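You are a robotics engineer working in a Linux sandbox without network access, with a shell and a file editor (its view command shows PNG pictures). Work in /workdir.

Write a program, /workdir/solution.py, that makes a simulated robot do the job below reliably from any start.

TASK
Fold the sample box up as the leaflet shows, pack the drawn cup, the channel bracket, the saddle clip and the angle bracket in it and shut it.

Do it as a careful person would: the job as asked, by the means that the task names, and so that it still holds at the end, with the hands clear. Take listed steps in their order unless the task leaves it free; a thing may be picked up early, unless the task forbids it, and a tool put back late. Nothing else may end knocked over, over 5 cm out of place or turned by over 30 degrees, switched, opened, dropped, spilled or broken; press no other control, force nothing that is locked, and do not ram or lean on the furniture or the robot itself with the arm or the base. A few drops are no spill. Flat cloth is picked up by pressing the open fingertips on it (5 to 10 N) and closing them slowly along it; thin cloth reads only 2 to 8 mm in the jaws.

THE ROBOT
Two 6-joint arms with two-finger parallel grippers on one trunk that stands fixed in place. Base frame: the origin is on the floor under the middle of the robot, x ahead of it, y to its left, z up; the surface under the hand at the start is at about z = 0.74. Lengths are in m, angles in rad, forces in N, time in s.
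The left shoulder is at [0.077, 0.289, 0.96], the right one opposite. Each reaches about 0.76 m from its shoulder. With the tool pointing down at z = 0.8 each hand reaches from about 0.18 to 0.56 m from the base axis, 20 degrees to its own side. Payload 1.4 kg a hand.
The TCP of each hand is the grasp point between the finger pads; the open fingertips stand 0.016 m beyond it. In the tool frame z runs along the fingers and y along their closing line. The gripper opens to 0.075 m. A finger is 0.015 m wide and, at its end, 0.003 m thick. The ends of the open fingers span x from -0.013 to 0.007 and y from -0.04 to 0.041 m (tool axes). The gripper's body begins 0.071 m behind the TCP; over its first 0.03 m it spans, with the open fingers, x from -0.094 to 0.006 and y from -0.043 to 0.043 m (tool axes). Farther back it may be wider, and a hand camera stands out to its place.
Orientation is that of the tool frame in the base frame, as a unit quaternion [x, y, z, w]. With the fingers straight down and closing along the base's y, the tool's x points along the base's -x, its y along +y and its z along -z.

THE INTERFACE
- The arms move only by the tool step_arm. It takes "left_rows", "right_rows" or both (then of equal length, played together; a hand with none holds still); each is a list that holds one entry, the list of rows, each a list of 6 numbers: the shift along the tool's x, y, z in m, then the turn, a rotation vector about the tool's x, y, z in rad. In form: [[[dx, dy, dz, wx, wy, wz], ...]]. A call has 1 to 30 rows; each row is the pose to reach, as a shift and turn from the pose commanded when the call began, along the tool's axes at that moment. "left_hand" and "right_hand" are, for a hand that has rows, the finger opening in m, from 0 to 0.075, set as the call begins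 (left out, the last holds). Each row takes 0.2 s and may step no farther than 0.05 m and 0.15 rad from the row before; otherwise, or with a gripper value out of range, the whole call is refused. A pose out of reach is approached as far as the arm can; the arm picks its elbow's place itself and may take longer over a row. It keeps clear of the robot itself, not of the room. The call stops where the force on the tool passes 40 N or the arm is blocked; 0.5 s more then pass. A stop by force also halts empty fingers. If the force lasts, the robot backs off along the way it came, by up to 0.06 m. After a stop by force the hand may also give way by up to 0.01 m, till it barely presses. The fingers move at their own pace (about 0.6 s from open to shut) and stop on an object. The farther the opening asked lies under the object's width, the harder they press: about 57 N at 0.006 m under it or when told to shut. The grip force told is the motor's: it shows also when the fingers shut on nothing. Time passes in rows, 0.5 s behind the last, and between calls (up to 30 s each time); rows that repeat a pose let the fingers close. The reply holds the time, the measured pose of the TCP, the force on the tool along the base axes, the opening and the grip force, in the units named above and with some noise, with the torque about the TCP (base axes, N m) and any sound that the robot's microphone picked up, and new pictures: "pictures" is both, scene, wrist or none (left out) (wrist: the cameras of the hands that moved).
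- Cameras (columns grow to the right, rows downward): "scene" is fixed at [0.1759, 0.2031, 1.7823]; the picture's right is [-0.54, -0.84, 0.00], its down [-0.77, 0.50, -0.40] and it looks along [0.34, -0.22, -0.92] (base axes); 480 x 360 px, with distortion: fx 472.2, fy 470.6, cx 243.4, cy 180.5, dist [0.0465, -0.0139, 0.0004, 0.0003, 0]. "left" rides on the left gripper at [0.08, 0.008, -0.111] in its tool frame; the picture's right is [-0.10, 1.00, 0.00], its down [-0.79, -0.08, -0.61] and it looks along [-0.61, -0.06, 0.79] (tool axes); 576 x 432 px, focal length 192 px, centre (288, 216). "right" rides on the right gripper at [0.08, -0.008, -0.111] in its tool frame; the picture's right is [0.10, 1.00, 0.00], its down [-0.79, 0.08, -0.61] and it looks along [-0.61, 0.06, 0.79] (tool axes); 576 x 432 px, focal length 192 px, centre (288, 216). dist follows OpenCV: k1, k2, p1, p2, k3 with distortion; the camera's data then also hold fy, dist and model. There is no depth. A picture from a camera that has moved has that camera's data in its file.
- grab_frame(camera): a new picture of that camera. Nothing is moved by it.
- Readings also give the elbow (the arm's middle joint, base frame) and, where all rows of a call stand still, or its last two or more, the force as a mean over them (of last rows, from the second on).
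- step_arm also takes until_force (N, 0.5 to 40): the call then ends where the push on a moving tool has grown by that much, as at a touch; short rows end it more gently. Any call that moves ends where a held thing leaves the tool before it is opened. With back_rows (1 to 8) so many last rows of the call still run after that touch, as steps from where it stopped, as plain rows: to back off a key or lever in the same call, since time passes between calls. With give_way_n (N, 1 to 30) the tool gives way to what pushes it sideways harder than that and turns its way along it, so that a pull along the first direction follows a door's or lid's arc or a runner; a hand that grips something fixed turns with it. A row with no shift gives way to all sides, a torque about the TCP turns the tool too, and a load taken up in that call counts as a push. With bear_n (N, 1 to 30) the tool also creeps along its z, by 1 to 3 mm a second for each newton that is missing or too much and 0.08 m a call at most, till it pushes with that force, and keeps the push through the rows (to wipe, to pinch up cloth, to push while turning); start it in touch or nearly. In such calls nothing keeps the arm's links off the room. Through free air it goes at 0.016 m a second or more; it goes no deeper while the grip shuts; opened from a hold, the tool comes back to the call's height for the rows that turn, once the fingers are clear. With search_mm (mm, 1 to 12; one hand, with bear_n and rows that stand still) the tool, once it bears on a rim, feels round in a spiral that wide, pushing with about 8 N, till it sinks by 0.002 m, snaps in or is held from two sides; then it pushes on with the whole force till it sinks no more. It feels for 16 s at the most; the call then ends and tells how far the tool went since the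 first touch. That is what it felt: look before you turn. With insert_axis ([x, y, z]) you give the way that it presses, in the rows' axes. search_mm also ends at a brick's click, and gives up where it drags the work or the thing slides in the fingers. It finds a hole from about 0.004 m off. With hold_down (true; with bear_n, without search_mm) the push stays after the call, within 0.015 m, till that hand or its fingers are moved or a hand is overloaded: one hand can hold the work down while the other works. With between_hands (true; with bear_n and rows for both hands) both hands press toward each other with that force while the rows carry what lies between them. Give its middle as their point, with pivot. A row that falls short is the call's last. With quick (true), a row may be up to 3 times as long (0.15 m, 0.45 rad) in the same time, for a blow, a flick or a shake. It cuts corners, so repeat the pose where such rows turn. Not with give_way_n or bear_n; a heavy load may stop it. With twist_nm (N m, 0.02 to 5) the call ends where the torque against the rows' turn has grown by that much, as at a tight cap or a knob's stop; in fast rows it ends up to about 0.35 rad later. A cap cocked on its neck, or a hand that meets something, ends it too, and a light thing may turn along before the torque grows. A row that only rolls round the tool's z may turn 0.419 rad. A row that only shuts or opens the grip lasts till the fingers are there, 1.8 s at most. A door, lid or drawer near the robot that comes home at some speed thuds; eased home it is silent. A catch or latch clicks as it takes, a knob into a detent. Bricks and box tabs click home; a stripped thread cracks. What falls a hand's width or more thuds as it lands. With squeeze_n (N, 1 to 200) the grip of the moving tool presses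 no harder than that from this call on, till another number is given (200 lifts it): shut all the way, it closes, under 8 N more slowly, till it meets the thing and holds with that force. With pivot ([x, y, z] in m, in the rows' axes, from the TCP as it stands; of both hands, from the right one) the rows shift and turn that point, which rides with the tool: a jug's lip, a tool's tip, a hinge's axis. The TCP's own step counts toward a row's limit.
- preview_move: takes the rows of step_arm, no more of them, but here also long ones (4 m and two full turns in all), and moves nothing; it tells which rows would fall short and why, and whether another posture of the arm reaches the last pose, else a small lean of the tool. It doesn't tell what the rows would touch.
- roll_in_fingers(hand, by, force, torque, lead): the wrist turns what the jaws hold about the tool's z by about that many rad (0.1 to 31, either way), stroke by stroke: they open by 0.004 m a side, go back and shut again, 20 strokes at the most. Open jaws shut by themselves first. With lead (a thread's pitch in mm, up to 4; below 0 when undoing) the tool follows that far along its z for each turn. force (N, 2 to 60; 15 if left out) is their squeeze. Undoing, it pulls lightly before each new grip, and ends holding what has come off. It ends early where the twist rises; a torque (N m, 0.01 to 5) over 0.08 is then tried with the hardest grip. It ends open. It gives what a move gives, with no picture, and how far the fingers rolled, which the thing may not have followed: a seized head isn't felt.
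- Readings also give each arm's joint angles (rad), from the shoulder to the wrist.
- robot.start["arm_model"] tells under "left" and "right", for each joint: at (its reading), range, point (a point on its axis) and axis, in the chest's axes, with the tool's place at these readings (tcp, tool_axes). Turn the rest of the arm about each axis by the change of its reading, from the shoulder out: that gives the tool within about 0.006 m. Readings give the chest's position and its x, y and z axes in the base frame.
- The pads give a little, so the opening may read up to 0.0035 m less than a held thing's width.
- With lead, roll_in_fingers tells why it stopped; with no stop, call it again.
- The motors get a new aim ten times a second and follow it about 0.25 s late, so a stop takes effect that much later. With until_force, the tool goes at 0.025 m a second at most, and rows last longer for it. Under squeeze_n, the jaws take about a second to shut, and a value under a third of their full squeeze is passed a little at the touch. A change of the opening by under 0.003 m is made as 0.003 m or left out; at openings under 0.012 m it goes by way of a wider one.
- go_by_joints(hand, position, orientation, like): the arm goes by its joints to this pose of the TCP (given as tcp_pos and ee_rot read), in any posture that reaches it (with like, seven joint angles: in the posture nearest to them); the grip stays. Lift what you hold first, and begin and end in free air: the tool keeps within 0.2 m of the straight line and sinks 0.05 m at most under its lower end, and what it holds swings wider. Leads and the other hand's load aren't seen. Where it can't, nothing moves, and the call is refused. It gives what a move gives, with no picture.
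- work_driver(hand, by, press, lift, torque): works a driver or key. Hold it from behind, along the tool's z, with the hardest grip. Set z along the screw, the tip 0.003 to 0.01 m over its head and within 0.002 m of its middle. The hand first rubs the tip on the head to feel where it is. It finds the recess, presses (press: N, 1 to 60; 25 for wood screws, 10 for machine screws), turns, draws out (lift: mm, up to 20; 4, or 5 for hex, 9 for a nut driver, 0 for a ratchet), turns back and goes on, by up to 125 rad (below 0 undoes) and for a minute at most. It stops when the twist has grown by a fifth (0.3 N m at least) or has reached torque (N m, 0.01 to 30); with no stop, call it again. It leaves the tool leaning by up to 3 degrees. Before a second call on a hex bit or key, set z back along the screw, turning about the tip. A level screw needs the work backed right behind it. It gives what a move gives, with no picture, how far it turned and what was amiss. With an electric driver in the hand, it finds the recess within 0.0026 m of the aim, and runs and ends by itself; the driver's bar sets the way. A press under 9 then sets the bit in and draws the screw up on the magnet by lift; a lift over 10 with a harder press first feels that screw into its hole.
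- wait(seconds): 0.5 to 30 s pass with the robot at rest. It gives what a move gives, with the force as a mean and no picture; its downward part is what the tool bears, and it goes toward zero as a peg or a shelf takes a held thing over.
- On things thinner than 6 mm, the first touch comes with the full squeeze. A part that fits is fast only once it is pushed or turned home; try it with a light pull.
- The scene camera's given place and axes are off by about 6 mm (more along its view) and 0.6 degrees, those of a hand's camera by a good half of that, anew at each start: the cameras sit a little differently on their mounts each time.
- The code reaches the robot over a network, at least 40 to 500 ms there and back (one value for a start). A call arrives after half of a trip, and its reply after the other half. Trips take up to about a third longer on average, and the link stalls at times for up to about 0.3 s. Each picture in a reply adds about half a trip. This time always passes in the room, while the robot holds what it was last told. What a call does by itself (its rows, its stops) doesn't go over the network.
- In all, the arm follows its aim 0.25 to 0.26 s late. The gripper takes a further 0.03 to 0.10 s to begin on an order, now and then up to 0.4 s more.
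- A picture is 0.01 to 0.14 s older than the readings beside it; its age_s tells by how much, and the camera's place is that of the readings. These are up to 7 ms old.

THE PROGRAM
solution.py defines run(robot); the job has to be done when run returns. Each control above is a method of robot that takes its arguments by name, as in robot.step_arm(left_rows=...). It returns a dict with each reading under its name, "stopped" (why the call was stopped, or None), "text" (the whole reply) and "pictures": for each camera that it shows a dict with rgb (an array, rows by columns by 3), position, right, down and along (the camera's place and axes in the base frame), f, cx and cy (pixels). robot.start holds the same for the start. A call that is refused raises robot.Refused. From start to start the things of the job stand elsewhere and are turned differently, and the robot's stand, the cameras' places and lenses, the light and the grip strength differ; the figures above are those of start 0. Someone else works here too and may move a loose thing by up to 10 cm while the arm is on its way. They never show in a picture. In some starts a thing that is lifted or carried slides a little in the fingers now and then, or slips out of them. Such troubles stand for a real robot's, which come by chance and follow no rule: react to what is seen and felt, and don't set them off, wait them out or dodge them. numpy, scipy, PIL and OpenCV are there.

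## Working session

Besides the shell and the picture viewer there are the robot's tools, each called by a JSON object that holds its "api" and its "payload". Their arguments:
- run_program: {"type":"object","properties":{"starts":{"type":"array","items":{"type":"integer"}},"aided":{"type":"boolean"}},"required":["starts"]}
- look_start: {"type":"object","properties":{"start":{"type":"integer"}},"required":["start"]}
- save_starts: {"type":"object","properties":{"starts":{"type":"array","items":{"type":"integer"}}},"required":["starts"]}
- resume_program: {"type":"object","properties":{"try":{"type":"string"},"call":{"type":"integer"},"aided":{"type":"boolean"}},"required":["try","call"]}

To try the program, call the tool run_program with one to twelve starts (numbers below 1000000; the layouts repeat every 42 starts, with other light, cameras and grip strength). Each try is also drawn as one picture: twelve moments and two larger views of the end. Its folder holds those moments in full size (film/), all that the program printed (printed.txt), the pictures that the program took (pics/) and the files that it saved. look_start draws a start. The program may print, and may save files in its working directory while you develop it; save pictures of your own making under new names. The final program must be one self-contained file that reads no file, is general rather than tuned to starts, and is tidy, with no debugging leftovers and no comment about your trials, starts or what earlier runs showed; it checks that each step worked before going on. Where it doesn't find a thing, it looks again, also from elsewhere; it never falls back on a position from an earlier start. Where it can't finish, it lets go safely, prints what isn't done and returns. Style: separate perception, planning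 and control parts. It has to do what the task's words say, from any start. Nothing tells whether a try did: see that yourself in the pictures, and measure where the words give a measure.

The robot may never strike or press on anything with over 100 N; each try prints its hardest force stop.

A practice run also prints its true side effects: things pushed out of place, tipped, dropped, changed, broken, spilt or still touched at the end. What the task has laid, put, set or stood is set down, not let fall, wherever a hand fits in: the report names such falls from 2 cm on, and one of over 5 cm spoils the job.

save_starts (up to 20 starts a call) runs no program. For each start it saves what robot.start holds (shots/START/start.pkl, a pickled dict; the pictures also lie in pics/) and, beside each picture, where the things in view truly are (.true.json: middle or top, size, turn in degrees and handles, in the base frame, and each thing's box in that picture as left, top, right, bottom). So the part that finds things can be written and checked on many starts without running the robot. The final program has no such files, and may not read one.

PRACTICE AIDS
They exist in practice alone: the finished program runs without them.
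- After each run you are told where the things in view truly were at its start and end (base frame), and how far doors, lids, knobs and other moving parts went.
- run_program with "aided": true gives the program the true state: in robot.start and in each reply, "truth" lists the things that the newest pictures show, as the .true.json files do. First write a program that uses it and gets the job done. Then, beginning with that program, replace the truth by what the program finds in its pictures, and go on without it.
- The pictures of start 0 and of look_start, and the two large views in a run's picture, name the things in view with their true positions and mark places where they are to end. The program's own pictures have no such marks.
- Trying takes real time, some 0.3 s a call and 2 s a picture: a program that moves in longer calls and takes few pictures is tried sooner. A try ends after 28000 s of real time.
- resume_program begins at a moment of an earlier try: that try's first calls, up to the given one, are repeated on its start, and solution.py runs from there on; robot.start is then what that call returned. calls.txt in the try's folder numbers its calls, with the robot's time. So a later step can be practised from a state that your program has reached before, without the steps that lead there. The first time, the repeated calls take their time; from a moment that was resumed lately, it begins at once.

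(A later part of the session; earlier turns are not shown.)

```bash
cd /workdir; cat dev/rec.py dev/body.py dev/rig.py dev/exp.py
```

```text
import copy, base64
STATE=('cmd','goal','dir','qgoal','trim','pt','gap','truth','told')
RESUME=None
class Recorder:
    def __init__(s,robot):
        s._r=robot; s.start=robot.start; s.log=[('start',{},robot.start)]; s.Refused=robot.Refused; s.rig=None; s.states=[None]
    def __getattr__(s,name):
        f=getattr(s._r,name)
        def call(**kw):
            r=f(**kw); s.log.append((name,kw,r)); s.states.append(s.rig and copy.deepcopy({k:getattr(s.rig,k,{}) for k in STATE})); return r
        return call
    def attach(s,g):
        s.rig=g
        if RESUME:
            for k,v in pickle.loads(base64.b64decode(RESUME)).items(): setattr(g,k,v)
            g.note(g.last)
        return g
    def save(s,extra=None):
        pickle.dump((s.log,s.states),open('log.pkl','wb'))
def _line(a, b, n, r): return [(*p, r) for p in np.linspace(a, b, n)]
def hand_balls(gap):
    """Spheres (x, y, z, radius) that cover the gripper and its camera, in the tool frame with the fingertips as origin."""
    B = _line((-0.044, 0, -0.182), (-0.044, 0, -0.11), 4, 0.032)
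    B += _line((-0.005, 0, -0.138), (0.065, 0, -0.135), 5, 0.01) + [(0.09, 0, -0.133, 0.024)]
    B += [(x, y, -0.09, 0.018) for x in (-0.08, -0.056, -0.032, -0.008) for y in (-0.03, 0, 0.03)]
    for s in (-1, 1):
        y = lambda d: s * (gap / 2 + d)
        B += [(-0.002, y(0.0015), -0.002, 0.0025), (0.003, y(0.0015), -0.002, 0.0025), (0.002, y(0.002), -0.01, 0.004), (-0.007, y(0.002), -0.01, 0.004),
              (0.0, y(0.003), -0.02, 0.006), (-0.013, y(0.003), -0.02, 0.006), (-0.002, y(0.006), -0.035, 0.008), (-0.015, y(0.006), -0.035, 0.008), (-0.026, y(0.004), -0.035, 0.007),
              (-0.004, y(0.009), -0.052, 0.011), (-0.023, y(0.009), -0.052, 0.011), (-0.042, y(0.007), -0.052, 0.009),
              (-0.007, y(0.014), -0.071, 0.015), (-0.032, y(0.014), -0.071, 0.015), (-0.057, y(0.012), -0.071, 0.013), (-0.08, y(0.01), -0.076, 0.012)]
    return np.array(B)
def arm_balls(h, q, gap):
    """Spheres that cover a whole arm, in the base frame: forearm, wrist, then the hand."""
    p, R, (shoulder, elbow, wrist, cross) = fk(h, q)
    Rf = rz(-SIDE[h] * q[0]) @ ry(q[1] + q[2] - np.pi / 2); Rw = Rf @ ry(q[3] - np.pi / 2)
    B = _line(shoulder, elbow, 5, 0.045) + _line(elbow + Rf @ [0.02, 0, 0.06], wrist, 7, 0.04)
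    B += _line(wrist + Rw @ [0, -0.012, 0], wrist + Rw @ [0, 0.012, 0], 2, 0.04) + _line(wrist + Rw @ [0.045, 0, -0.03], cross + Rw @ [0.062, 0, 0], 3, 0.036)
    H = hand_balls(gap); H[:, :3] = p + (H[:, :3] + TIP) @ R.T
    return np.vstack([B, H])
def balls_apart(A, B):
    return (np.linalg.norm(A[:, None, :3] - B[None, :, :3], axis=2) - A[:, None, 3] - B[None, :, 3]).min()
def shelf_gap(B):
    d = np.maximum(np.abs(B[:, :3] - [0.03, 0, 0.868]) - [0.13, 0.48, 0.025], 0)
    return (np.linalg.norm(d, axis=1) - B[:, 3]).min()
DRY = False
LAG = np.array([0.004, 0.013, 0.010, 0.009, 0.008, 0.007])
FLEX = np.array([0.0, 0.0016, 0.003, 0.004, 0.0, 0.0])
KP = np.array([80.0, 80, 80, 10, 10, 10])
TIP = np.array([0.0, 0.0, 0.016])
def weight_torque(h, q):
    def energy(q):
        p, R, j = fk(h, q)
        return 9.81 * (0.735 * j[0][2] + 1.225 * j[1][2] + 0.725 * j[2][2] + 0.635 * j[3][2] + 0.7 * (p + R @ [-0.04, 0, -0.09])[2])
    u = energy(q)
    return np.array([0, *[(u - energy(q + 1e-4 * e)) / 1e-4 for e in np.eye(6)[1:4]], 0, 0])
class Rig:
    def __init__(s, robot, offsets):
        s.r = robot; s.last = robot.start; s.off = offsets; s.pt = {h: TIP for h in SIDE}
        s.cmd = {h: s.read(h) for h in SIDE}; s.goal = {h: (*s.tip(h), np.zeros(3)) for h in SIDE}
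        s.dir = {h: np.zeros(6) for h in SIDE}; s.qgoal = {h: s.joints(h) for h in SIDE}; s.trim = {h: np.zeros(6) for h in SIDE}
        s.truth = {}; s.trace = []; s.label = ''; s.gap = {h: s.last[h + '_finger_gap'] for h in SIDE}; s.note(s.last)
    def read(s, h): return np.array(s.last[h + '_tcp_pos']), Rot.from_quat(s.last[h + '_ee_rot']).as_matrix()
    def joints(s, h): return np.delete(s.last[h + '_joint angles'], 2)
    def error(s, h, q): return s.off[h] + FLEX * weight_torque(h, q)
    def tip(s, h):
        q = s.joints(h); p, R, _ = fk(h, q + s.error(h, q))
        return p + s.read(h)[0] - fk(h, q)[0] + R @ s.pt[h], R
    def point(s, h, pt):
        p, R, F = s.goal[h]; pt = np.asarray(pt, float); s.goal[h] = (p + R @ (pt - s.pt[h]), R, F); s.pt[h] = pt
    def want(s, h, p, R):
        q, reach, margin = ik(h, p - R @ s.pt[h], R)
        if DRY and (reach < 0.002 or margin < 0.0): print('!! reach', s.label, h, round(reach, 2), round(margin, 1), np.argmin(np.minimum(q - LO, HI - q)))
        return q - s.error(h, q)
    def path(s, h, way, step, turn):
        p0, R0, F0 = s.goal[h]; out = []
        for p, R, *F in way:
            p = np.asarray(p, float); w = logr(R0.T @ R); F = np.asarray(F[0], float) if F else np.zeros(3)
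            n = max(1, int(np.ceil(max(np.linalg.norm(p - p0) / step, np.linalg.norm(w) / turn, np.linalg.norm(F - F0) / 3) - 1e-6)))
            out += [(p0 + (p - p0) * k / n, R0 @ rv(w * k / n), F0 + (F - F0) * k / n) for k in range(1, n + 1)]
            p0, R0, F0 = p, R, F
        return out
    def move(s, ways, step=0.035, turn=0.11, gaps={}, hold=0, **kw):
        paths = {h: s.path(h, w, step, turn) for h, w in ways.items()}
        n = max(map(len, paths.values())) + hold
        cmds = {}; qs = {h: [s.qgoal[h]] * n for h in SIDE}
        for h, P in paths.items():
            cmds[h] = []; qs[h] = []
            for p, R, F in P + [P[-1]] * (n - len(P)):
                q = s.want(h, p, R)
                s.dir[h] = np.clip(s.dir[h] + (q - s.qgoal[h]) / 0.003, -1, 1); s.qgoal[h] = q; qs[h].append(q)
                cmds[h].append(fk(h, q + LAG * s.dir[h] + s.trim[h] + (jac(h, q, s.pt[h])[:3].T @ F / KP if F.any() else 0))[:2])
            s.goal[h] = P[-1]
        s.gap.update(gaps)
        fine = {h: [] for h in cmds}; prev = dict(s.cmd)
        for i in range(n):
            k = max(int(max(np.linalg.norm(C[i][0] - prev[h][0]) / 0.048, np.linalg.norm(logr(prev[h][1].T @ C[i][1])) / 0.14)) + 1 for h, C in cmds.items())
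            if k > 2: print('!! jump', k, i)
            for h, C in cmds.items():
                (p0, R0), (p, R) = prev[h], C[i]; prev[h] = C[i]
                fine[h] += [(p0 + (p - p0) * j / k, R0 @ rv(logr(R0.T @ R) * j / k)) for j in range(1, k + 1)]
        cmds = fine
        BB = [[arm_balls(h, qs[h][i], s.gap[h]) for h in SIDE] for i in range(n)]
        if DRY: s.trace += [({h: BB[i][j] for j, h in enumerate(SIDE) if h in ways}, s.label) for i in range(n)]
        d = [balls_apart(*b) for b in BB]; sh = min(shelf_gap(x[6:]) for b in BB for x in b)
        if min(d) < 0.03 or sh < 0.02: DRY and print('!! near', np.argmin(d), n, round(min(d), 3), 'shelf', round(sh, 3))
        pics = kw.pop('pictures', None)
        n = len(next(iter(cmds.values())))
        for i in range(0, n, 30):
            a = dict(kw)
            for h, C in cmds.items():
                p0, R0 = s.cmd[h]
                a[h + '_rows'] = [[[float(v) for v in (*(R0.T @ (p - p0)), *logr(R0.T @ R))] for p, R in C[i:i + 30]]]
                s.cmd[h] = C[i:i + 30][-1]
                if h in gaps and i == 0: a[h + '_hand'] = gaps[h]
            if pics and i + 30 >= n: a['pictures'] = pics
            s.last = s.r.step_arm(**a); s.note(s.last)
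            if s.last['stopped']:
                print('STOP', s.last['stopped'])
                for h in cmds: s.cmd[h] = s.read(h); s.goal[h] = (*s.tip(h), np.zeros(3)); s.qgoal[h] = s.joints(h)
                raise SystemError('stopped')
                break
        return s.last
    def settle(s, h, tol=0.0012, tries=3):
        for _ in range(tries):
            if np.linalg.norm(s.tip(h)[0] - s.goal[h][0]) < tol: break
            e = s.qgoal[h] - s.joints(h); big = abs(e) > 0.0012
            flip = big & (e * s.dir[h] < 0)
            s.trim[h] = s.trim[h] + np.where(big & ~flip & (abs(s.dir[h]) > 0.9), e, 0)
            s.dir[h] = np.where(big, np.sign(e), s.dir[h])
            s.move({h: [s.goal[h]]})
        s.trim[h] = s.trim[h] * 0.5
    def lack(s, h, axes=np.eye(3)):
        """Force along the given axes that would bring the tip to its goal."""
        J = jac(h, s.joints(h), s.pt[h])[:3]; C = J / KP @ J.T; D = np.atleast_2d(axes)
        return np.linalg.solve(D @ C @ D.T, D @ (s.goal[h][0] - s.tip(h)[0]))
    def note(s, r):
        s.seen = {}
        for l in r['text'].split('\n'):
            if (l != 'taken' and not l.startswith(('left', 'right', 'chest', 'clock', 'stops so'))) or 'reach' in l or 'sound' in l or 'hear' in l: print('   >', l[:150])
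        for t in r.get('truth', []) or []:
            s.truth[t['name']] = t; s.seen[t['name']] = t
    def show(s, h, label='', box=None):
        p, R = s.tip(h); d = (p - s.goal[h][0]) * 1000
        if box is not None: d = box[0].T @ d; p = box[0].T @ (p - box[1])
        old = getattr(s, 'told', {}); s.told = old
        short = {''.join(w[0] for w in k[11:].split()): round(t['now']) for k, t in s.seen.items() if 'now' in t and abs(t['now'] - old.get(k, 0)) > 1.4 and not old.update({k: t['now']})}
        short = ' '.join(f'{k}={v}' for k, v in sorted(short.items()))
        b = s.seen.get('sample box')
        bs = (*b['centre'], b['yaw'], b['tilt']) if b else getattr(s, 'bs', None)
        f = lambda v: ','.join(f'{x:.0f}' for x in v)
        if getattr(s, 'quiet', 0): return short and label in ('released', 'off') and print(short, end='; ')
        print(label, h[0], f"t{s.last['clock']:.0f}", 'tip', f(p * 1000), 'err', f(d), 'gap', round(s.last[h + '_finger_gap'] * 1000, 1), round(s.last[h + '_grasp_force']), short or '', bs if bs != getattr(s, 'bs', None) else ''); s.bs = bs
OFF={'right':np.array([28,-30,16,-34,47,-23])/1000,'left':np.array([10,-19,-5,-22,19,24])/1000}
def run(robot):
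    robot=Recorder(robot)
    try: body(robot)
    finally: robot.save()
class Box:
    def __init__(s,g): s.g=g; s.update()
    def update(s):
        b=s.g.truth['sample box']; s.t=np.array([*b['centre'][:2],0.74]); s.R=rz(np.radians(b['yaw'])); s.B=(s.R,s.t)
    def W(s,x,y,z): return s.t+s.R@np.array([x,y,z])/1000
    def V(s,x,y,z): return s.R@np.array([x,y,z],float)
    def O(s,z,x): return s.R@frame(z,x)
    def L(s,p): return s.R.T@(p-s.t)*1000
```

```bash
cd /workdir; cat dev/ops.py
```

```text
UP=np.array([0,0,1.]); rad=np.radians
class Crease:
    def __init__(s,b,org,e,a,L,lean=0,name=''):
        s.b=b; s.org=np.array([*org,1.5]); s.e0=np.array([*e,0.]); s.a0=np.array([*a,0.]); s.L=L; s.lean=rad(lean); s.name=name
    @property
    def e(s): return s.b.V(*s.e0)
    @property
    def a(s): return s.b.V(*s.a0)
    def dir(s,th): return s.e*np.cos(rad(th))+UP*np.sin(rad(th))
    def at(s,r,th=0,z=0): return s.b.W(*s.org)+(s.dir(th)*r+UP*z)/1000
    def R(s,tilt): return frame(-s.dir(90+tilt)*np.cos(s.lean)-s.a*np.sin(s.lean),s.a)
    def finger(s,gap,outer): return np.array([0.004*min(1,s.lean/0.15),np.sign(s.R(0)[:,1]@s.e)*(1 if outer else -1)*gap/2,0.016])
def hinge(g,n,d=0): return d if DRY else g.truth['sample box '+n]['now']
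def dwell(g,t):
    if t: g.last=g.r.wait(seconds=t)
def stroke(g,h,c,a1,inner=-16,press=24,squeeze=16,wait=0):
    gap=min(0.075,(c.L-inner+7)/1000); N=-UP*press; a0=-2
    g.point(h,c.finger(gap,False))
    g.move({h:[(c.at(inner,0,25),c.R(a0))]},gaps={h:gap})
    g.move({h:[(c.at(inner,0,5),c.R(a0))]},step=0.008);g.settle(h)
    P=c.at(inner,0,1.5)
    g.move({h:[(P,c.R(a0)),(P,c.R(a0),N)]},step=0.008,hold=1)
    g.move({h:[(P,c.R(a0),N)]},gaps={h:0.02},squeeze_n=squeeze,hold=4)
    g.pt[h]=c.finger(gap-0.007 if DRY else g.last[h+'_finger_gap'],False); g.gap[h]=gap-0.007
    g.move({h:[(P,c.R(a1),N)]},turn=0.05,hold=int(wait*5),pictures='wrist' if V else None);V and g.show(h,f'a{a1}',c.b.B)
    g.move({h:[(P,c.R(a1)),(c.at(inner,0,8),c.R(a1))]},gaps={h:gap},hold=1,pictures='wrist');g.show(h,f'open',c.b.B); c.b.update()
def hold(g,h,P,R,N=25):
    g.point(h,[0.,0,0.016])
    g.move({h:[(P+UP*0.08,R)]},gaps={h:0.0},squeeze_n=200)
    g.move({h:[(P+UP*0.012,R)]})
    g.move({h:[(P,R),(P,R,-UP*N)]},step=0.008,hold=1)
def unhold(g,h,up=0.08):
    P,R,_=g.goal[h]; g.move({h:[(P,R),(P+UP*up,R)]})
V=False
def push_over(g,h,c,th0,top=150,tilt=0,wait=6):
    gap=0.07; R=c.R(tilt); g.point(h,c.finger(gap,True))
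    g.move({h:[(c.at(c.L+6,0,15+c.L*np.sin(rad(th0))),R)]},gaps={h:gap},squeeze_n=200)
    z0=2.5; hh=min(14,c.L*np.sin(rad(th0))-z0-1.5)
    def tip(th): return (c.at(c.L,th,-hh) if th<90 else c.at(c.L-max(hh,10),th))+c.dir(th-90)*0.0015
    g.move({h:[(tip(th0)+c.e*0.006,R)]},step=0.01);g.settle(h)
    t=0;n=0
    ths=[th0,*range(int(th0)+10,top-8,12),top,top,top]
    for i,th in enumerate(ths):
        if th<60: n=np.interp(th,[30,60],[8,4])
        if th>=60: hh=max(hh,10)
        if i: t=t+(2.5 if i<2 else 0.5 if i<4 else 0.)
        g.move({h:[(tip(th),R,c.dir(th+90)*t-c.dir(th)*n)]},step=0.006,pictures='wrist' if V and i%3==2 else None)
        if V and i%3==2: g.show(h,f'th{th:.0f} t{t:.1f} n{n:.1f}',c.b.B)
        if th<55: t+=0.8*g.lack(h,c.dir(th+90))[0]*(i>0)
        else: d=0.8*g.lack(h,[c.dir(th+90),-c.dir(th)]); t+=d[0]; n+=d[1]
        t=np.clip(t,0,14); n=np.clip(n,-8,10)
    dwell(g,wait)
    g.move({h:[g.goal[h]]},pictures='wrist');g.show(h,f'top t{t:.1f} n{n:.1f}',c.b.B)
    g.move({h:[(tip(th)+c.dir(th-90)*0.006,R) for th in range(top,65,-12)]},step=0.012)
    g.move({h:[(c.at(20,0,75),R)]},pictures='wrist');g.show(h,'released',c.b.B); c.b.update()
def ear(g,h,b,sx,sy,side,flip,top=150,wait=5,phi0=0,now=0):
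    c=Crease(b,(sx*86.6,sy*78.2),(sx,0),(0,sy),51)
    def pose(phi,side=88,z=0,turn=None):
        d=lambda phi: c.a*np.cos(rad(phi))+c.dir(side+90)*np.sin(rad(phi))
        return c.at(30+z,side)+d(phi)*(0.035 if flip>0 else 0.028),frame(-c.dir(side),d(phi if turn is None else turn)*flip)
    g.point(h,TIP)
    g.move({h:[pose(now,side,40,phi0)]},gaps={h:0.04},squeeze_n=200)
    g.move({h:[pose(now,side,0,phi0)]},step=0.015)
    g.move({h:[pose(phi0,side)]},gaps={h:0.0},hold=3,pictures='wrist' if V else None);V and g.show(h,'pinch',b.B)
    g.move({h:[pose(p) for p in np.linspace(phi0,top,21)]},turn=0.14,pictures='wrist' if V else None);V and g.show(h,'round',b.B)
    dwell(g,wait)
    g.move({h:[pose(p) for p in np.linspace(top,95,8)]},turn=0.14)
    g.move({h:[pose(95)]},gaps={h:0.024},hold=1)
    g.move({h:[pose(95,88,45)]},pictures='wrist');g.show(h,'off',b.B); b.update()
def chain(c,al,be,d): return c.at(51,al)+(6.8*c.dir(al+be/2)+d*c.dir(al+be)+1.5*c.dir(al+be-90))/1000
def lift_front(g,h,c,al0,be0,stages,wait=3,tilt=-10,deep=0.014,rim=None):
    gap=0.06; R=c.R(tilt); g.point(h,c.finger(gap,True)); u=c.dir(90+tilt)
    e0=chain(c,al0,be0,46.6); hh=min(deep,(e0[2]-0.7415)/u[2])
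    def tip(al,be): return chain(c,al,be,46.6)-u*hh if al+be<90+tilt else chain(c,al,be,46.6-hh*1000)
    g.move({h:[(e0+c.e*0.012+UP*0.025,R)]},gaps={h:gap},squeeze_n=200)
    g.move({h:[(tip(al0,be0)+c.e*0.007,R)]},step=0.01);g.settle(h)
    t=0;n=0;way=[(al0,be0)]
    for a,b_ in stages:
        a0,b0=way[-1]; k=int(np.ceil(max(abs(a+b_-a0-b0),1)/16)); way+=[(a0+(a-a0)*i/k,b0+(b_-b0)*i/k) for i in range(1,k+1)]
    for i,(al,be) in enumerate(way+way[-1:]):
        ps=al+be; r=unit(chain(c,al,be,46.6)-c.at(0)) if ps<45 else c.dir(ps); T=np.cross(np.cross(c.e,UP),r)
        if ps<45: n=4.5
        if i==1: t+=1.2
        g.move({h:[(tip(al,be),R,T*t-r*n)]},step=0.006,pictures='wrist' if V else None);V and g.show(h,f'{al:.0f} {be:.0f} t{t:.1f} n{n:.1f}',c.b.B)
        if ps<45: t+=0.8*g.lack(h,T)[0]*(i>0)
        else: d=0.8*g.lack(h,[T,-r]); t+=d[0]; n+=d[1]
        t=np.clip(t,0,9); n=np.clip(n,-6,8)
    if rim:
        f=3; o=c.at(51,90); w=25
        for i in range(12):
            d=g.tip(h)[0]-o; now=w if DRY else np.degrees(np.arctan2(-d@c.e,d[2]))
            if now>88: break
            if i: f=np.clip(f+(2 if now<w-12 else 0.7 if now<w-6 else -0.7 if now>w+3 else 0),0,16)
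            w=min(max(now,0)+18,95); P=o+c.dir(90+w)*rim/1000
            g.move({h:[(P,R,c.dir(180+w-9)*f)]},step=0.006,hold=1,pictures='wrist');g.show(h,f'rim{now:.0f}>{w:.0f} f{f:.1f}',c.b.B)
        dwell(g,wait)
        g.move({h:[(P+UP*0.01,R),(P+UP*0.03+c.e*0.02,R),(P+UP*0.05+c.e*0.07,R)]},step=0.012,pictures='wrist');g.show(h,'released',c.b.B)
        return
    dwell(g,wait)
    al,be=way[-1]; back=[(al*k,be*k) for k in np.linspace(1,0.45,6)]
    g.move({h:[(tip(a,b_)+c.dir(a+b_-90)*0.008,R) for a,b_ in back]},step=0.015)
    g.move({h:[(g.goal[h][0]+UP*0.04+c.e*0.02,R)]},pictures='wrist');g.show(h,'released',c.b.B)
def roll_over(g,h,c,al0,be0):
    gap=0.036; g.point(h,c.finger(gap,False)); d=24
    p=chain(c,al0,be0,d)+c.dir(al0+be0-90)*0.015
    g.move({h:[(p+UP*0.03,c.R(-12)),(p,c.R(-12))]},gaps={h:gap},squeeze_n=200,step=0.015)
    g.move({h:[(chain(c,al,be,d),c.R(-12)) for al,be in [(al0,be0),((al0+90)/2,be0+10),(90,max(be0+20,75))]]},step=0.008,pictures='wrist');g.show(h,'up',c.b.B)
    g.point(h,c.finger(gap,True)); F=2
    for z in (56,48,40,32,24,24):
        g.move({h:[(c.at(1.5,0,z),c.R(0),-UP*F-c.e*1.0)]},step=0.005,pictures='wrist');g.show(h,f'z{z} F{F:.1f}',c.b.B)
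        F=np.clip(F+0.8*g.lack(h,-UP)[0],0,22)
    for gap in (0.026,0.016):
        g.pt[h]=c.finger(gap,True)
        g.move({h:[(c.at(1.5,0,20),c.R(0),-UP*F-c.e*1.0)]},gaps={h:gap},step=0.005,hold=2,pictures='wrist');g.show(h,f'gap F{F:.1f}',c.b.B)
        F=np.clip(F+0.8*g.lack(h,-UP)[0],0,22)
    g.point(h,TIP); P=c.at(-3.4,0,18)
    g.move({h:[(P,c.R(0),-UP*F)]},gaps={h:0.0},hold=6,pictures='wrist');g.show(h,'pinch',c.b.B)
    g.move({h:[(P,c.R(0),-UP*15)]},hold=3,pictures='wrist');g.show(h,'down',c.b.B)
    g.move({h:[(P,c.R(0))]},gaps={h:0.03},hold=1)
    g.move({h:[(P+UP*0.07,c.R(0))]},pictures='wrist');g.show(h,'off',c.b.B)
def drag(g,b,t1,y1):
    RO={'left':frame([0.1,-0.3,-1],[-1,0,0]),'right':frame([0.1,0.3,-1],[-1,0,0])}
    at={'left':np.array([0,0.2,0.003]),'right':np.array([0,-0.05,0.003])}
    g.move({h:[(b.t+b.R@at[h]+[0,0,.04],RO[h])] for h in SIDE},gaps={h:0.0 for h in SIDE})
    g.move({h:[(b.t+b.R@at[h],RO[h]),(b.t+b.R@at[h],RO[h],[0,0,-4])] for h in SIDE},step=0.01,hold=1)
    P0={h:b.t+b.R@at[h] for h in SIDE}; d={h:t1+rz(y1)@at[h]-P0[h] for h in SIDE}
    g.move({h:[(P0[h],RO[h],unit(d[h])*2-UP*4),(P0[h]+d[h]*1.3,RO[h],unit(d[h])*2-UP*4),(P0[h]+d[h]*1.3,RO[h]),(P0[h]+d[h]*1.3+UP*0.08,RO[h])] for h in SIDE},step=0.02,pictures='wrist');g.show('left','dragged')
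    if DRY: g.truth['sample box']['centre']=t1; g.truth['sample box']['yaw']=y1
    b.update()
def slide(g,h,b,t,yaw):
    g.point(h,TIP); R=b.O([0,0,-1],[-1,0,0]); P=b.W(0,-78.2,36)
    g.move({h:[(P+UP*0.05,R)]},gaps={h:0.035},squeeze_n=30)
    g.move({h:[(P,R)]},step=0.015); g.move({h:[(P,R)]},gaps={h:0.0},hold=6)
    Rn=rz(rad(yaw)); P=np.array([*t,0.74])+Rn@[0,-0.0782,0.036]; R=Rn@frame([0,0,-1],[-1,0,0])
    g.move({h:[(P,R)]},step=0.02); g.move({h:[(P,R)]},gaps={h:0.035},hold=2,squeeze_n=200)
    g.move({h:[(P+UP*0.08,R)]},pictures='wrist');g.show(h,'slid',b.B)
    if DRY: g.truth['sample box']['centre']=t; g.truth['sample box']['yaw']=yaw
    b.update()
def lift_lid(g,h,b,fl,top=42):
    c=Crease(b,(0,81.6),(0,1),(-1,0),204.1); g.point(h,TIP)
    def pose(al,r=24,flex=0): return c.at(c.L,al)+c.dir(al+fl-flex)*r/1000,c.R(al+fl-flex-90)
    g.move({h:[pose(0,75)]},gaps={h:0.035},squeeze_n=200)
    g.move({h:[pose(0)]},step=0.015); g.move({h:[pose(0)]},gaps={h:0.0},hold=3);g.show(h,'pinch',b.B)
    g.move({h:[pose(a,flex=max(0,a+fl-112)) for a in np.linspace(0,top,13)]},step=0.02,pictures='wrist');g.show(h,'lifted',b.B)
    dwell(g,4)
    g.move({h:[pose(a,flex=max(0,a+fl-112)) for a in np.linspace(top,top*0.5,6)]},step=0.02)
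    g.move({h:[pose(top*0.5,24,8)]},gaps={h:0.035},hold=2)
    g.move({h:[pose(top*0.5,62,8)]},pictures='wrist');g.show(h,'off',b.B)
def sweep(g,h,b,al0,way,first=True):
    c=Crease(b,(-15,81.6),(0,1),(-1,0),51.1,lean=12); gap=0.07; R=c.R(-5); g.point(h,c.finger(gap,True))
    def tip(al,be):
        if al+be<85: return c.at(51.1,al)+c.dir(al+be)*0.153+c.e*0.002-c.dir(85)*0.016
        return c.at(51.1,al)+c.dir(al+be)*0.137+c.dir(al+be-90)*0.0015
    if first:
        g.move({h:[(tip(al0,0)+c.e*0.02+UP*0.07,R)]},gaps={h:gap},squeeze_n=200)
        g.move({h:[(tip(al0,0)+c.e*0.012,R)]},step=0.015)
    for al,be in way:
        F=c.dir(al+be+90)*1.0-c.dir(al+be)*(2 if al<50 else 0)
        g.move({h:[(tip(al,be),R,F)]},step=0.012,hold=1,pictures='wrist');g.show(h,f'{al},{be}',b.B)
def lift_wing(g,h,b,sx,top=82):
    c=Crease(b,(sx*78,81.6),(0,1),(-1,0),204.1); g.point(h,TIP)
    def pose(al,z=0):
        R=b.R@rx(rad(al)*0.2)@frame([0,0,-1],[0,1,0])
        return c.at(128,al)+c.dir(al+90)*0.028-R[:,2]*z/1000,R
    g.move({h:[pose(0,60)]},gaps={h:0.035},squeeze_n=12)
    g.move({h:[pose(0)]},step=0.015); g.move({h:[pose(0)]},gaps={h:0.0},hold=6);g.show(h,'pinch',b.B)
    g.move({h:[pose(a) for a in np.linspace(0,top,13)]},step=0.02,pictures='wrist');g.show(h,'lifted',b.B)
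    dwell(g,5)
    g.move({h:[pose(a) for a in np.linspace(top,top*0.55,6)]},step=0.02)
    g.move({h:[pose(top*0.55)]},gaps={h:0.03},hold=2,squeeze_n=200)
    g.move({h:[pose(top*0.55,85)]},pictures='both');g.show(h,'off',b.B)
def vpose(b,be,G=70):
    A=np.array([83.6,38.6]); d=np.array([-np.sin(rad(be)),np.cos(rad(be))]); o=np.array([81.6,52.6])+1.5*np.array([d[1],-d[0]])-A
    s=-o@d+np.sqrt((o@d)**2-o@o+G*G); u=(o+s*d)/G
    return b.W(0,*A),b.O([0,-u[1],u[0]],[-1,0,0])
def shut4(g,h,f,b,fl):
    P,R=vpose(b,50); g.move({h:[(g.goal[h][0],R)]})
    g.move({h:[(P+b.V(0,0.012,0.022),R),(P+b.V(0,0.014,0),R),(P+b.V(0,0.002,0),R)]},step=0.015)
    P,R=vpose(b,62);g.move({h:[(P,R,-UP*2)]},turn=0.06,pictures='wrist');g.show(h,'vblock',b.B)
    unhold(g,f,0.15);b.update()
    c=Crease(b,(0,81.6),(0,1),(-1,0),51.1,lean=12); g.point(f,c.finger(0.06,True))
    def pose(be,s,tau,F=(0,0,0),up=0): return c.at(51.1,90,up)+c.dir(90+be)*s/1000+c.dir(be)*0.0015,c.R(tau),b.V(*F)
    g.move({f:[pose(52,138,0,up=45)]},gaps={f:0.06},pictures='wrist');g.show(f,'above',b.B)
    g.move({f:[pose(52,138,0),pose(60,138,0,(0,0,-.5)),pose(66,136,0,(0,0,-1))]},step=0.012,pictures='wrist');g.show(f,'66',b.B)
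    P,R=vpose(b,42)
    for w in ((66,116,0,(0,0.5,-1)),(66,100,0,(0,2,-1.5)),(66,87,0,(0,4,-2)),(71,87,4,(0,4,-2)),(76,87,8,(0,4,-2.5)),(80,87,11,(0,3,-2.5))):
        g.move({f:[pose(*w)],h:[(P,R,b.V(0,-w[3][1]*0.9,0))]},step=0.008,hold=1,pictures='wrist');g.show(f,str(w[:2]),b.B)
    g.pt[f]=c.finger(0.075,True)
    g.move({f:[pose(80,88,8,(0,0,-2.5))],h:[(P,R)]},gaps={f:0.075},hold=2,pictures='wrist');g.show(f,'open',b.B)
    g.move({f:[pose(84,90,0,(0,0,-3)),pose(90,90,-8,(0,0,-4))]},hold=2,pictures='wrist');g.show(f,'flat',b.B)
    g.move({f:[pose(90,92,-8,up=20),pose(90,108,0,up=65)]},step=0.015,pictures='wrist');g.show(f,'up',b.B)
    g.move({h:[(P+b.V(0,0.05,0.05),R),(P+b.V(0,0.1,0.1),R)]},pictures='wrist');g.show(h,'away',b.B)
    g.point(f,TIP);b.update()
    g.move({f:[pose(90,135,15,up=70)]},gaps={f:0.0})
    g.move({f:[pose(90,135,15,(0,0,-3))]},step=0.01,hold=2,pictures='wrist');g.show(f,'down',b.B)
    dwell(g,10)
    g.move({f:[pose(90,135,15,up=70)]},step=0.015,pictures='wrist');g.show(f,'free',b.B)
    dwell(g,30)
    g.move({h:[g.goal[h]],f:[g.goal[f]]},pictures='both');g.show(h,'free',b.B)
```

```bash
cd /workdir; for e in e7 e8 e9 e13 e14; do echo "## $e"; cat dev/$e.py; done; cat dev/model.py dev/vis0.py dev/truth.py dev/dry.py dev/sheet.py dev/resume.py dev/at.sh
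```

```text
## e7
def body(robot):
    global V,G
    g=G=Rig(robot,OFF); b=Box(g); W,O=b.W,b.O; h='right'
    g.quiet=1;drag(g,b,np.array([0.385,-0.05,0.74]),0)
    if HOLD: hold(g,'left',W(*HOLD[0],3),O(*HOLD[1:]),30)
    for sx,n in ((1,'right side'),(-1,'left side')):
        g.label='side%d'%sx
        c=Crease(b,(sx*86.6,-55),(sx,0),(0,-1),51,lean=10)
        g.point(h,TIP); g.move({h:[(c.at(20,0,75),c.R(0))]})
        stroke(g,h,c,15,wait=2);stroke(g,h,c,24,wait=2)
        push_over(g,h,c,max(10,hinge(g,n,15)),top=164)
    for sx,n in ((-1,'left side'),(1,'right side')):
        g.label='ear%d'%sx
        ear(g,h,b,sx,-1,hinge(g,n,85),sx,phi0=12 if sx<0 else 0,now=hinge(g,n.replace('side','front ear')))
    g.label='front'
    c=Crease(b,(-12,-139.4),(0,-1),(-1,0),46.6)
    g.point(h,TIP); g.move({h:[(c.at(10,0,75),c.R(0))]})
    V=False;stroke(g,h,c,24,inner=-20,wait=2,squeeze=11);stroke(g,h,c,30,inner=-20,wait=2,squeeze=11)
    g.move({h:[(c.at(-20,0,50),c.R(0))]})
    c=Crease(b,(-5,-81.6),(0,-1),(-1,0),51); now=lambda a,b:(hinge(g,'front wall',a),hinge(g,'inner wall',b/2)+hinge(g,'wall top',b/2))
    lift_front(g,h,c,*now(0,8),[(35,35)])
    g.quiet=0;lift_front(g,h,c,*now(15,12),[(55,25),(88,22)],deep=0.032,rim=19)
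    roll_over(g,h,c,*now(55,55))
    if HOLD: unhold(g,'left')
    g.move({h:[g.goal[h]]},pictures='both')
HOLD=((-13,42),[0.27,-0.85,-1],[-1,0.13,0])
## e8
def body(robot):
    global V,G
    g=G=robot.attach(Rig(robot,OFF)); b=Box(g); W,O=b.W,b.O
    h='right'; g.point(h,TIP); R=O([0,0,-1],[-1,0,0]); P=W(0,-77.5,54)
    g.move({h:[(P+UP*0.03,R)]},gaps={h:0.0},squeeze_n=200)
    g.move({h:[(P+UP*0.006,R)]},step=0.01);g.settle(h)
    for F in (10,20,30):
        g.move({h:[(P,R,-UP*F)]},hold=5,pictures='wrist');g.show(h,f'rim{F}',b.B)
    unhold(g,'left',0.1)
    unhold(g,h,0.02);g.move({h:[g.goal[h]]},pictures='wrist');g.show(h,'free',b.B);b.update()
    hold(g,h,W(0,-76,54),O([0.1,0.6,-1],[-1,0,0]),20)
    h='left'
    ear(g,h,b,-1,1,90,-1,phi0=18,now=hinge(g,'left back ear'))
    ear(g,h,b,1,1,89,1,now=hinge(g,'right back ear'))
    g.move({h:[(W(40,290,110),O([0,0,-1],[0,1,0]))]})
    unhold(g,'right',0.06)
    R=O([0.27,0.85,-1],[-1,-0.13,0]); g.move({'right':[(W(-13,150,110),R)]})
    hold(g,'right',W(-13,150,3),R)
    for sx,n in ((1,'right lid wing'),(-1,'left lid wing')):
        c=Crease(b,(sx*82.1,243),(sx,0),(0,1),42.9,lean=10)
        g.point(h,TIP); g.move({h:[(c.at(20,0,75),c.R(0))]})
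        stroke(g,h,c,15,inner=-20,wait=2);stroke(g,h,c,24,inner=-20,wait=2)
        push_over(g,h,c,max(10,hinge(g,n,15)),top=168)
    c=Crease(b,(-12,285.7),(0,1),(-1,0),42.8)
    g.point(h,TIP); g.move({h:[(c.at(20,0,75),c.R(0))]})
    unhold(g,'right',0.01); hold(g,'right',W(-13,166,3),R,30)
    stroke(g,h,c,15,inner=-20,wait=2);stroke(g,h,c,24,inner=-20,wait=2)
    push_over(g,h,c,max(10,hinge(g,'lid flap',15)),top=125)
    unhold(g,'right',0.1)
    g.move({h:[g.goal[h]]},pictures='both')
## e9
def body(robot):
    global V,G
    g=G=robot.attach(Rig(robot,OFF)); b=Box(g); W,O=b.W,b.O
    h='left';g.point(h,TIP)
    g.move({h:[(W(40,200,110),O([0,0,-1],[0,1,0]))]})
    unhold(g,'right',0.04)
    slide(g,'right',b,(0.395,-0.15),0)
    R=O([0.27,0.85,-1],[-1,-0.13,0]); g.move({'right':[(W(-13,150,110),R)]})
    hold(g,'right',W(-13,150,3),R)
    for sx,n in ((1,'right lid wing'),(-1,'left lid wing')):
        c=Crease(b,(sx*82.1,243),(sx,0),(0,1),42.9,lean=10)
        g.point(h,TIP); g.move({h:[(c.at(20,0,75),c.R(0))]})
        stroke(g,h,c,15,inner=-20,wait=2);stroke(g,h,c,19,inner=-20,wait=2)
        V=True;push_over(g,h,c,max(10,hinge(g,n,15)),top=165);V=False
    c=Crease(b,(-12,285.7),(0,1),(-1,0),42.8)
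    g.point(h,TIP); g.move({h:[(c.at(20,0,75),c.R(0))]})
    unhold(g,'right',0.01); hold(g,'right',W(-13,166,3),R,25)
    stroke(g,h,c,15,inner=-20,wait=2);stroke(g,h,c,19,inner=-20,wait=2)
    push_over(g,h,c,max(10,hinge(g,'lid flap',15)),top=125)
    unhold(g,'right',0.1)
    g.move({h:[g.goal[h]]},pictures='both')
## e13
def body(robot):
    global V,G
    g=G=robot.attach(Rig(robot,OFF)); b=Box(g); W,O=b.W,b.O; h='left'
    g.point(h,TIP);g.move({h:[(W(0,380,110),O([0,0,-1],[-1,0,0]))]});slide(g,'right',b,(0.385,-0.02),0)
    R=O([0.2,1.6,-1],[-1,0,0]); P=W(35,-77,55)
    hold(g,'right',P,R,18); g.move({'right':[(P,R,b.V(0,4,-18))]})
    g.quiet=1;lift_wing(g,h,b,-1);g.move({h:[(W(-40,290,190),O([0,0,-1],[-1,0.3,0]))]},pictures='wrist');g.show(h,'look',b.B);al=max(25,hinge(g,'back wall',35)+0.75*hinge(g,'lid'))
    sweep(g,h,b,al-6,[(al,0),(50,0),(65,0),(80,0),(90,0),(90,15),(90,30),(90,46)]);g.quiet=0
    shut2(g,h,'right',b)
## e14
def body(robot):
    global V,G
    g=G=robot.attach(Rig(robot,OFF)); b=Box(g); W,O=b.W,b.O; h='left'
    g.goal['right']=(*g.tip('right'),np.zeros(3));shut4(g,h,'right',b,69)
TABLE = 0.74
HALF = 0.0015
def _mm(*pts): return np.array(pts, float) / 1000
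def _panels():
    """name: (parent, pivot, axis, outline), all in the flat blank."""
    def wide(*half): return _mm(*half, *[(-x, y) for x, y in half[::-1]])
    P = {'base': (None, None, None, wide((86.6, -81.6), (86.6, 81.6))),
         'front': ('base', (0, -81.6), (-1, 0), wide((86.6, -132.6), (86.6, -81.6))),
         'rim': ('front', (0, -132.6), (-1, 0), wide((83.4, -139.4), (83.4, -132.6))),
         'inner': ('rim', (0, -139.4), (-1, 0), wide((80.3, -186.0), (83.3, -139.4))),
         'back': ('base', (0, 81.6), (1, 0), wide((86.6, 81.6), (86.6, 132.7))),
         'lid': ('back', (0, 132.7), (1, 0), wide((82.1, 132.7), (82.1, 285.7))),
         'flap': ('lid', (0, 285.7), (1, 0), wide((77, 285.7), (65, 328.5)))}
    for tag, s in (('L', -1), ('R', 1)):
        def half(*pts): return _mm(*[(s * x, y) for x, y in pts][::s])
        P['side' + tag] = ('base', (s * 86.6, 0), (0, -s), half((86.6, -78.2), (137.6, -78.2), (137.6, 78.2), (86.6, 78.2)))
        P['fear' + tag] = ('side' + tag, (0, -78.2), (-1, 0), half((89.6, -136.5), (125.5, -136.5), (135.5, -117), (135.5, -78.2), (89.6, -78.2)))
        P['bear' + tag] = ('side' + tag, (0, 78.2), (1, 0), half((89.6, 78.2), (135.5, 78.2), (135.5, 116), (125.5, 135.5), (89.6, 135.5)))
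        P['wing' + tag] = ('lid', (s * 82.1, 0), (0, -s), half((82.1, 139.5), (90, 140.5), (100, 147), (110, 159), (125, 186), (125, 263), (82.1, 279.5)))
    return P
PANELS = _panels()
HINGES = [n for n in PANELS if n != 'base']
def panel_frames(angles):
    """Rotation and shift that take each panel from the flat blank to the folded box."""
    F = {'base': (np.eye(3), np.zeros(3))}
    for n in HINGES:
        parent, pivot, axis, _ = PANELS[n]
        R0, t0 = F[parent]
        a = angles.get(n, 0.0)
        r = rx(a * axis[0]) if axis[0] else ry(a * axis[1])
        c = np.array([*pivot, 0]) / 1000
        F[n] = (R0 @ r, t0 + R0 @ (c - r @ c))
    return F
def _samples(step=0.004):
    pts, nrm, own = [], [], []
    for i, (n, (_, _, _, poly)) in enumerate(PANELS.items()):
        for a, b in zip(poly, np.roll(poly, -1, 0)):
            L = np.linalg.norm(b - a); k = max(1, int(L / step)); d = (b - a) / L
            for t in (np.arange(k) + 0.5) / k:
                p = a + (b - a) * t
                if n == 'inner' and p[1] < -0.185 and 0.031 < abs(p[0]) < 0.064: p = p - [0, 0.0033]
                pts.append([*p, 0]); nrm.append([d[1], -d[0], 0]); own.append(i)
    return np.array(pts), np.array(nrm), np.array(own)
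EDGE_P, EDGE_N, EDGE_OWN = _samples()
def first_hit(F, eye, rays):
    """Depth (in ray lengths) and index of the nearest panel along each ray."""
    depth = np.full(len(rays), np.inf); which = np.full(len(rays), -1)
    for i, (n, (_, _, _, poly)) in enumerate(PANELS.items()):
        R, t = F[n]; e = R.T @ (eye - t); r = rays @ R
        d = np.roll(poly, -1, 0) - poly; out = np.c_[d[:, 1], -d[:, 0], 0 * d[:, 0]]
        N = np.vstack([out, [[0, 0, 1], [0, 0, -1]]]); off = np.r_[(out[:, :2] * poly).sum(1), HALF, HALF]
        den = r @ N.T; s = (off - N @ e) / np.where(abs(den) < 1e-12, 1e-12, den)
        near = np.where(den < 0, s, -np.inf).max(1); far = np.where(den >= 0, s, np.inf).min(1)
        hit = (near < far) & (near > 0) & (near < depth)
        depth[hit] = near[hit]; which[hit] = i
    return depth, which
def outline_points(angles, eye):
    """Outline points of the panels that an eye (box frame) sees: flat place, owner, outward way, and whether card lies behind."""
    F = panel_frames(angles)
    Rs = np.array([F[n][0] for n in PANELS])[EDGE_OWN]; ts = np.array([F[n][1] for n in PANELS])[EDGE_OWN]
    view = np.einsum('nji,nj->ni', Rs, eye - ts) - EDGE_P
    rim_seen = (view * EDGE_N).sum(1) > 0
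    flat = EDGE_P.copy(); flat[:, 2] = HALF * np.sign(view[:, 2]) * np.where(rim_seen, -1, 1)
    P = np.einsum('nij,nj->ni', Rs, flat) + ts
    along = np.cross([0, 0, 1], EDGE_N); out = np.cross(along, view); out /= np.linalg.norm(out, axis=1)[:, None]
    out *= np.sign(((flat - (EDGE_P - 0.01 * EDGE_N)) * out).sum(1))[:, None]
    out = np.einsum('nij,nj->ni', Rs, out); along = np.einsum('nij,nj->ni', Rs, along)
    dist = np.linalg.norm(view, axis=1)
    d_in, w_in = first_hit(F, eye, P - 0.0006 * out - eye)
    d_out, w_out = first_hit(F, eye, P + 0.0015 * out - eye)
    d_far, w_far = first_hit(F, eye, P + 0.005 * out - eye)
    seen = (w_in == EDGE_OWN) & ((d_out - 1) * dist > 0.008)
    free = (w_out < 0) & (w_far < 0)
    keep = seen & (free | ((w_out >= 0) & (w_far >= 0)))
    return dict(flat=flat[keep], own=EDGE_OWN[keep], P=P[keep], out=out[keep], along=along[keep], free=free[keep], rim=rim_seen[keep])
from scipy.optimize import least_squares
def sample(img,uv):
    uv=np.asarray(uv,np.float32)-0.5
    return cv2.remap(img,uv[...,0],uv[...,1],cv2.INTER_LINEAR,borderMode=cv2.BORDER_CONSTANT,borderValue=(np.nan,)*4)
def moved(c,x):
    R=rv(x[3:6]);d=dict(c);d['position']=c['position']+x[:3]
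    for k in ['right','down','along']: d[k]=R@c[k]
    return d
def pnp(c,Rb,tb,angles={},only=None,ranges=(30,20,12,8,5,3,3)):
    im=cv2.GaussianBlur(c['rgb'].astype(np.float32),(0,0),0.7)
    k=(im[...,0]-im[...,2])/(im[...,0]+im[...,2]+10)
    card=(k>0.08)&(im[...,0]>im[...,1]); al=np.median(im[...,2][card]/im[...,0][card])
    tab=im[...,2]-al*im[...,0]
    x=np.zeros(6)
    for L in ranges:
        cc=moved(c,x); o=outline_points(angles,Rb.T@(cc['position']-tb)); m=o['free']
        if only is not None: m&=np.isin(o['own'],[list(PANELS).index(n) for n in only])
        P=o['P']@Rb.T+tb; m&=(P-cc['position'])@cc['along']>0.03; P=P[m]
        uv=project(cc,P); t=project(cc,P+0.001*o['along'][m]@Rb.T)-uv; n=np.c_[t[:,1],-t[:,0]]; n/=np.linalg.norm(n,axis=1)[:,None]
        n*=np.sign(((project(cc,P+0.001*o['out'][m]@Rb.T)-uv)*n).sum(1))[:,None]
        s=np.arange(-L-6,L+6.1,0.5); G=uv[:,None]+n[:,None]*s[None,:,None]
        T=sample(tab,G);K=sample(k,G)
        g=(T[:,14:-10]-T[:,10:-14]); ok=(K[:,2:-22]>0.06)&(K[:,18:-6]<-0.06)
        g=np.nan_to_num(g*ok); j=g.argmax(1); i=np.arange(len(j)); good=(g[i,j]>8)&(j>0)&(j<g.shape[1]-1)
        a,b,d=g[i,np.maximum(j-1,0)],g[i,j],g[i,np.minimum(j+1,g.shape[1]-1)]
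        off=s[12:-12][j]+0.5*0.5*(a-d)/np.minimum(a-2*b+d,-1e-6)
        tgt=(uv+n*off[:,None])[good];P=P[good];n=n[good]
        f=lambda x: np.r_[((project(moved(c,x),P)-tgt)*n).sum(1),x[:3]/0.01*0.5,x[3:]/0.06*0.5]
        r=least_squares(f,x,loss='cauchy',f_scale=max(0.5,L/5),x_scale=[.01]*3+[.05]*3);x=r.x
    res=f(x)[:-6]; J=r.jac; cov=np.linalg.inv(J.T@J)
    return moved(c,x),x,(len(res),(abs(res)<1).mean(),np.median(abs(res))),cov,(P,tgt,n,res)
def draw(c,Rb,tb,angles={},scale=2):
    im=cv2.resize(c['rgb'],None,fx=scale,fy=scale,interpolation=cv2.INTER_CUBIC)
    o=outline_points(angles,Rb.T@(c['position']-tb));P=o['P']@Rb.T+tb;m=(P-c['position'])@c['along']>0.02
    for (u,v),f in zip(project(c,P[m])*scale,o['free'][m]):
        if abs(u)<5000 and abs(v)<5000: cv2.circle(im,(int(u),int(v)),1,(255,0,0) if f else (0,255,0),-1)
    return im
def tile(ims,n,path='tmp/a.png'):
    h=max(i.shape[0] for i in ims);w=max(i.shape[1] for i in ims)
    W=np.zeros((h*((len(ims)+n-1)//n),w*n,3),np.uint8)
    for k,i in enumerate(ims): W[h*(k//n):h*(k//n)+i.shape[0],w*(k%n):w*(k%n)+i.shape[1]]=i
    cv2.imwrite(path,W[...,::-1])
import json,pickle,numpy as np
def truth(s):
    T={}
    for c in ['scene','left','right']:
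        for t in json.load(open(f'/workdir/shots/{s}/pics/000_{c}.true.json'))['things']:
            T[t['name']]=t
    return T
def start(s): return pickle.load(open(f'/workdir/shots/{s}/start.pkl','rb'))
"""Kinematic stand-in for the robot: checks reach and clearance of a script."""
import sys
exec(open('solution.py').read()); exec(open('dev/truth.py').read())
class Fake:
    class Refused(Exception): pass
    def __init__(s,n):
        s.start=start(n); s.start['truth']=list(truth(n).values()); s.start=dict(pickle.load(open('/workdir/tmp/resume.pkl','rb'))[0]) if RESUME else s.start; s.r=dict(s.start); s.r['text']='clock: 1'; s.r['truth']=[]
        if RESUME:
            for h,(p,R) in pickle.load(open('/workdir/tmp/resume.pkl','rb'))[1]['cmd'].items(): s.r[h+'_tcp_pos']=p; s.r[h+'_ee_rot']=Rot.from_matrix(R).as_quat()
    def step_arm(s,**k):
        r=dict(s.r)
        for h in SIDE:
            if h+'_rows' in k:
                p=np.array(r[h+'_tcp_pos']);R=Rot.from_quat(r[h+'_ee_rot']).as_matrix();rows=np.array(k[h+'_rows'][0]);d=rows[-1]
                prev=np.vstack([np.zeros(6),rows[:-1]])
                assert np.linalg.norm(rows[:,:3]-prev[:,:3],axis=1).max()<=0.05
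                p=p+R@d[:3];R=R@rv(d[3:]);r[h+'_tcp_pos']=p;r[h+'_ee_rot']=Rot.from_matrix(R).as_quat();r[h+'_joint angles']=np.insert(ik(h,p,R)[0],2,0)
                if h+'_hand' in k: r[h+'_finger_gap']=k[h+'_hand']
        s.r=r;return r
    def wait(s,**k): return s.r
    def grab_frame(s,**k): return s.r
import os; os.chdir('tmp'); F=Fake(int(sys.argv[1])); os.chdir('..'); 
DRY=True
Rig.show=lambda s,h,label='',box=None: print(label,end=' ')
os.chdir('tmp'); run(F)
import sys,pickle,numpy as np,cv2,glob
"""sheet.py run cam [crop x0,y0,x1,y1|-] scale ncol idx..."""
run=glob.glob(f'/workdir/runs/{sys.argv[1]}*')[0]; cam=sys.argv[2]; crop=None if sys.argv[3]=='-' else [int(v) for v in sys.argv[3].split(',')]; sc=float(sys.argv[4]); n=int(sys.argv[5])
log,_=pickle.load(open(run+'/log.pkl','rb'))
P=[(i,c,r['pictures'][c]['rgb']) for i,(nm,k,r) in enumerate(log) for c in cam.split(',') if i and c in (r.get('pictures') or {})]
print([(j,p[0]) for j,p in enumerate(P)] if len(P)<30 else len(P))
idx=[int(a) for a in sys.argv[6:]] or range(len(P)); ims=[]
for j in idx:
    i,c,im=P[j]
    if crop: im=im[crop[1]:crop[3],crop[0]:crop[2]]
    im=(255*(im/255)**0.8).astype('uint8')
    im=cv2.resize(im,None,fx=sc,fy=sc,interpolation=cv2.INTER_CUBIC if sc>1 else cv2.INTER_AREA); cv2.putText(im,f'{j}:{i}{c[0]}',(3,14),0,.5,(255,255,0)); ims.append(im)
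h=max(i.shape[0] for i in ims);w=max(i.shape[1] for i in ims)
W=np.zeros((h*((len(ims)+n-1)//n),w*n,3),np.uint8)
for k,i in enumerate(ims): W[h*(k//n):h*(k//n)+i.shape[0],w*(k%n):w*(k%n)+i.shape[1]]=i
cv2.imwrite('/workdir/tmp/a.png',W[...,::-1])
"""resume.py RUN INDEX: prints the RESUME line for that call of the run's own log, and stores the reply for the dry run."""
import sys,glob,base64
exec(open('/workdir/dev/base.py').read())
log,states=pickle.load(open(glob.glob(f'/workdir/runs/{sys.argv[1]}*')[0]+'/log.pkl','rb')); n=int(sys.argv[2])
if states: st=states[n]
else:
    r=log[0][2]; cmd={h:(np.array(r[h+'_tcp_pos']),Rot.from_quat(r[h+'_ee_rot']).as_matrix()) for h in SIDE}; truth={}
    for nm,k,r in log[:n+1]:
        truth.update({t['name']:t for t in r.get('truth') or []})
        for h in SIDE:
            if h+'_rows' in k: d=np.array(k[h+'_rows'][0][-1]); p,R=cmd[h]; cmd[h]=(p+R@d[:3],R@rv(d[3:]))
    st=dict(cmd=cmd,truth=truth)
pickle.dump((log[n][2],st),open('/workdir/tmp/resume.pkl','wb'))
print('RESUME=%r'%base64.b64encode(pickle.dumps(st,2)).decode())
# at.sh RUN TIME: index in the log and call number
python3 - $1 $2 <<'P'
import pickle,glob,sys
d=glob.glob(f'/workdir/runs/{sys.argv[1]}*')[0]; log,st=pickle.load(open(d+'/log.pkl','rb')); n=len(open(d+'/calls.txt').read().strip().split('\n'))-len(log)+1
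print([(i,i+n,r['clock']) for i,(_,k,r) in enumerate(log) if abs(r['clock']-float(sys.argv[2]))<1.5])
P
```

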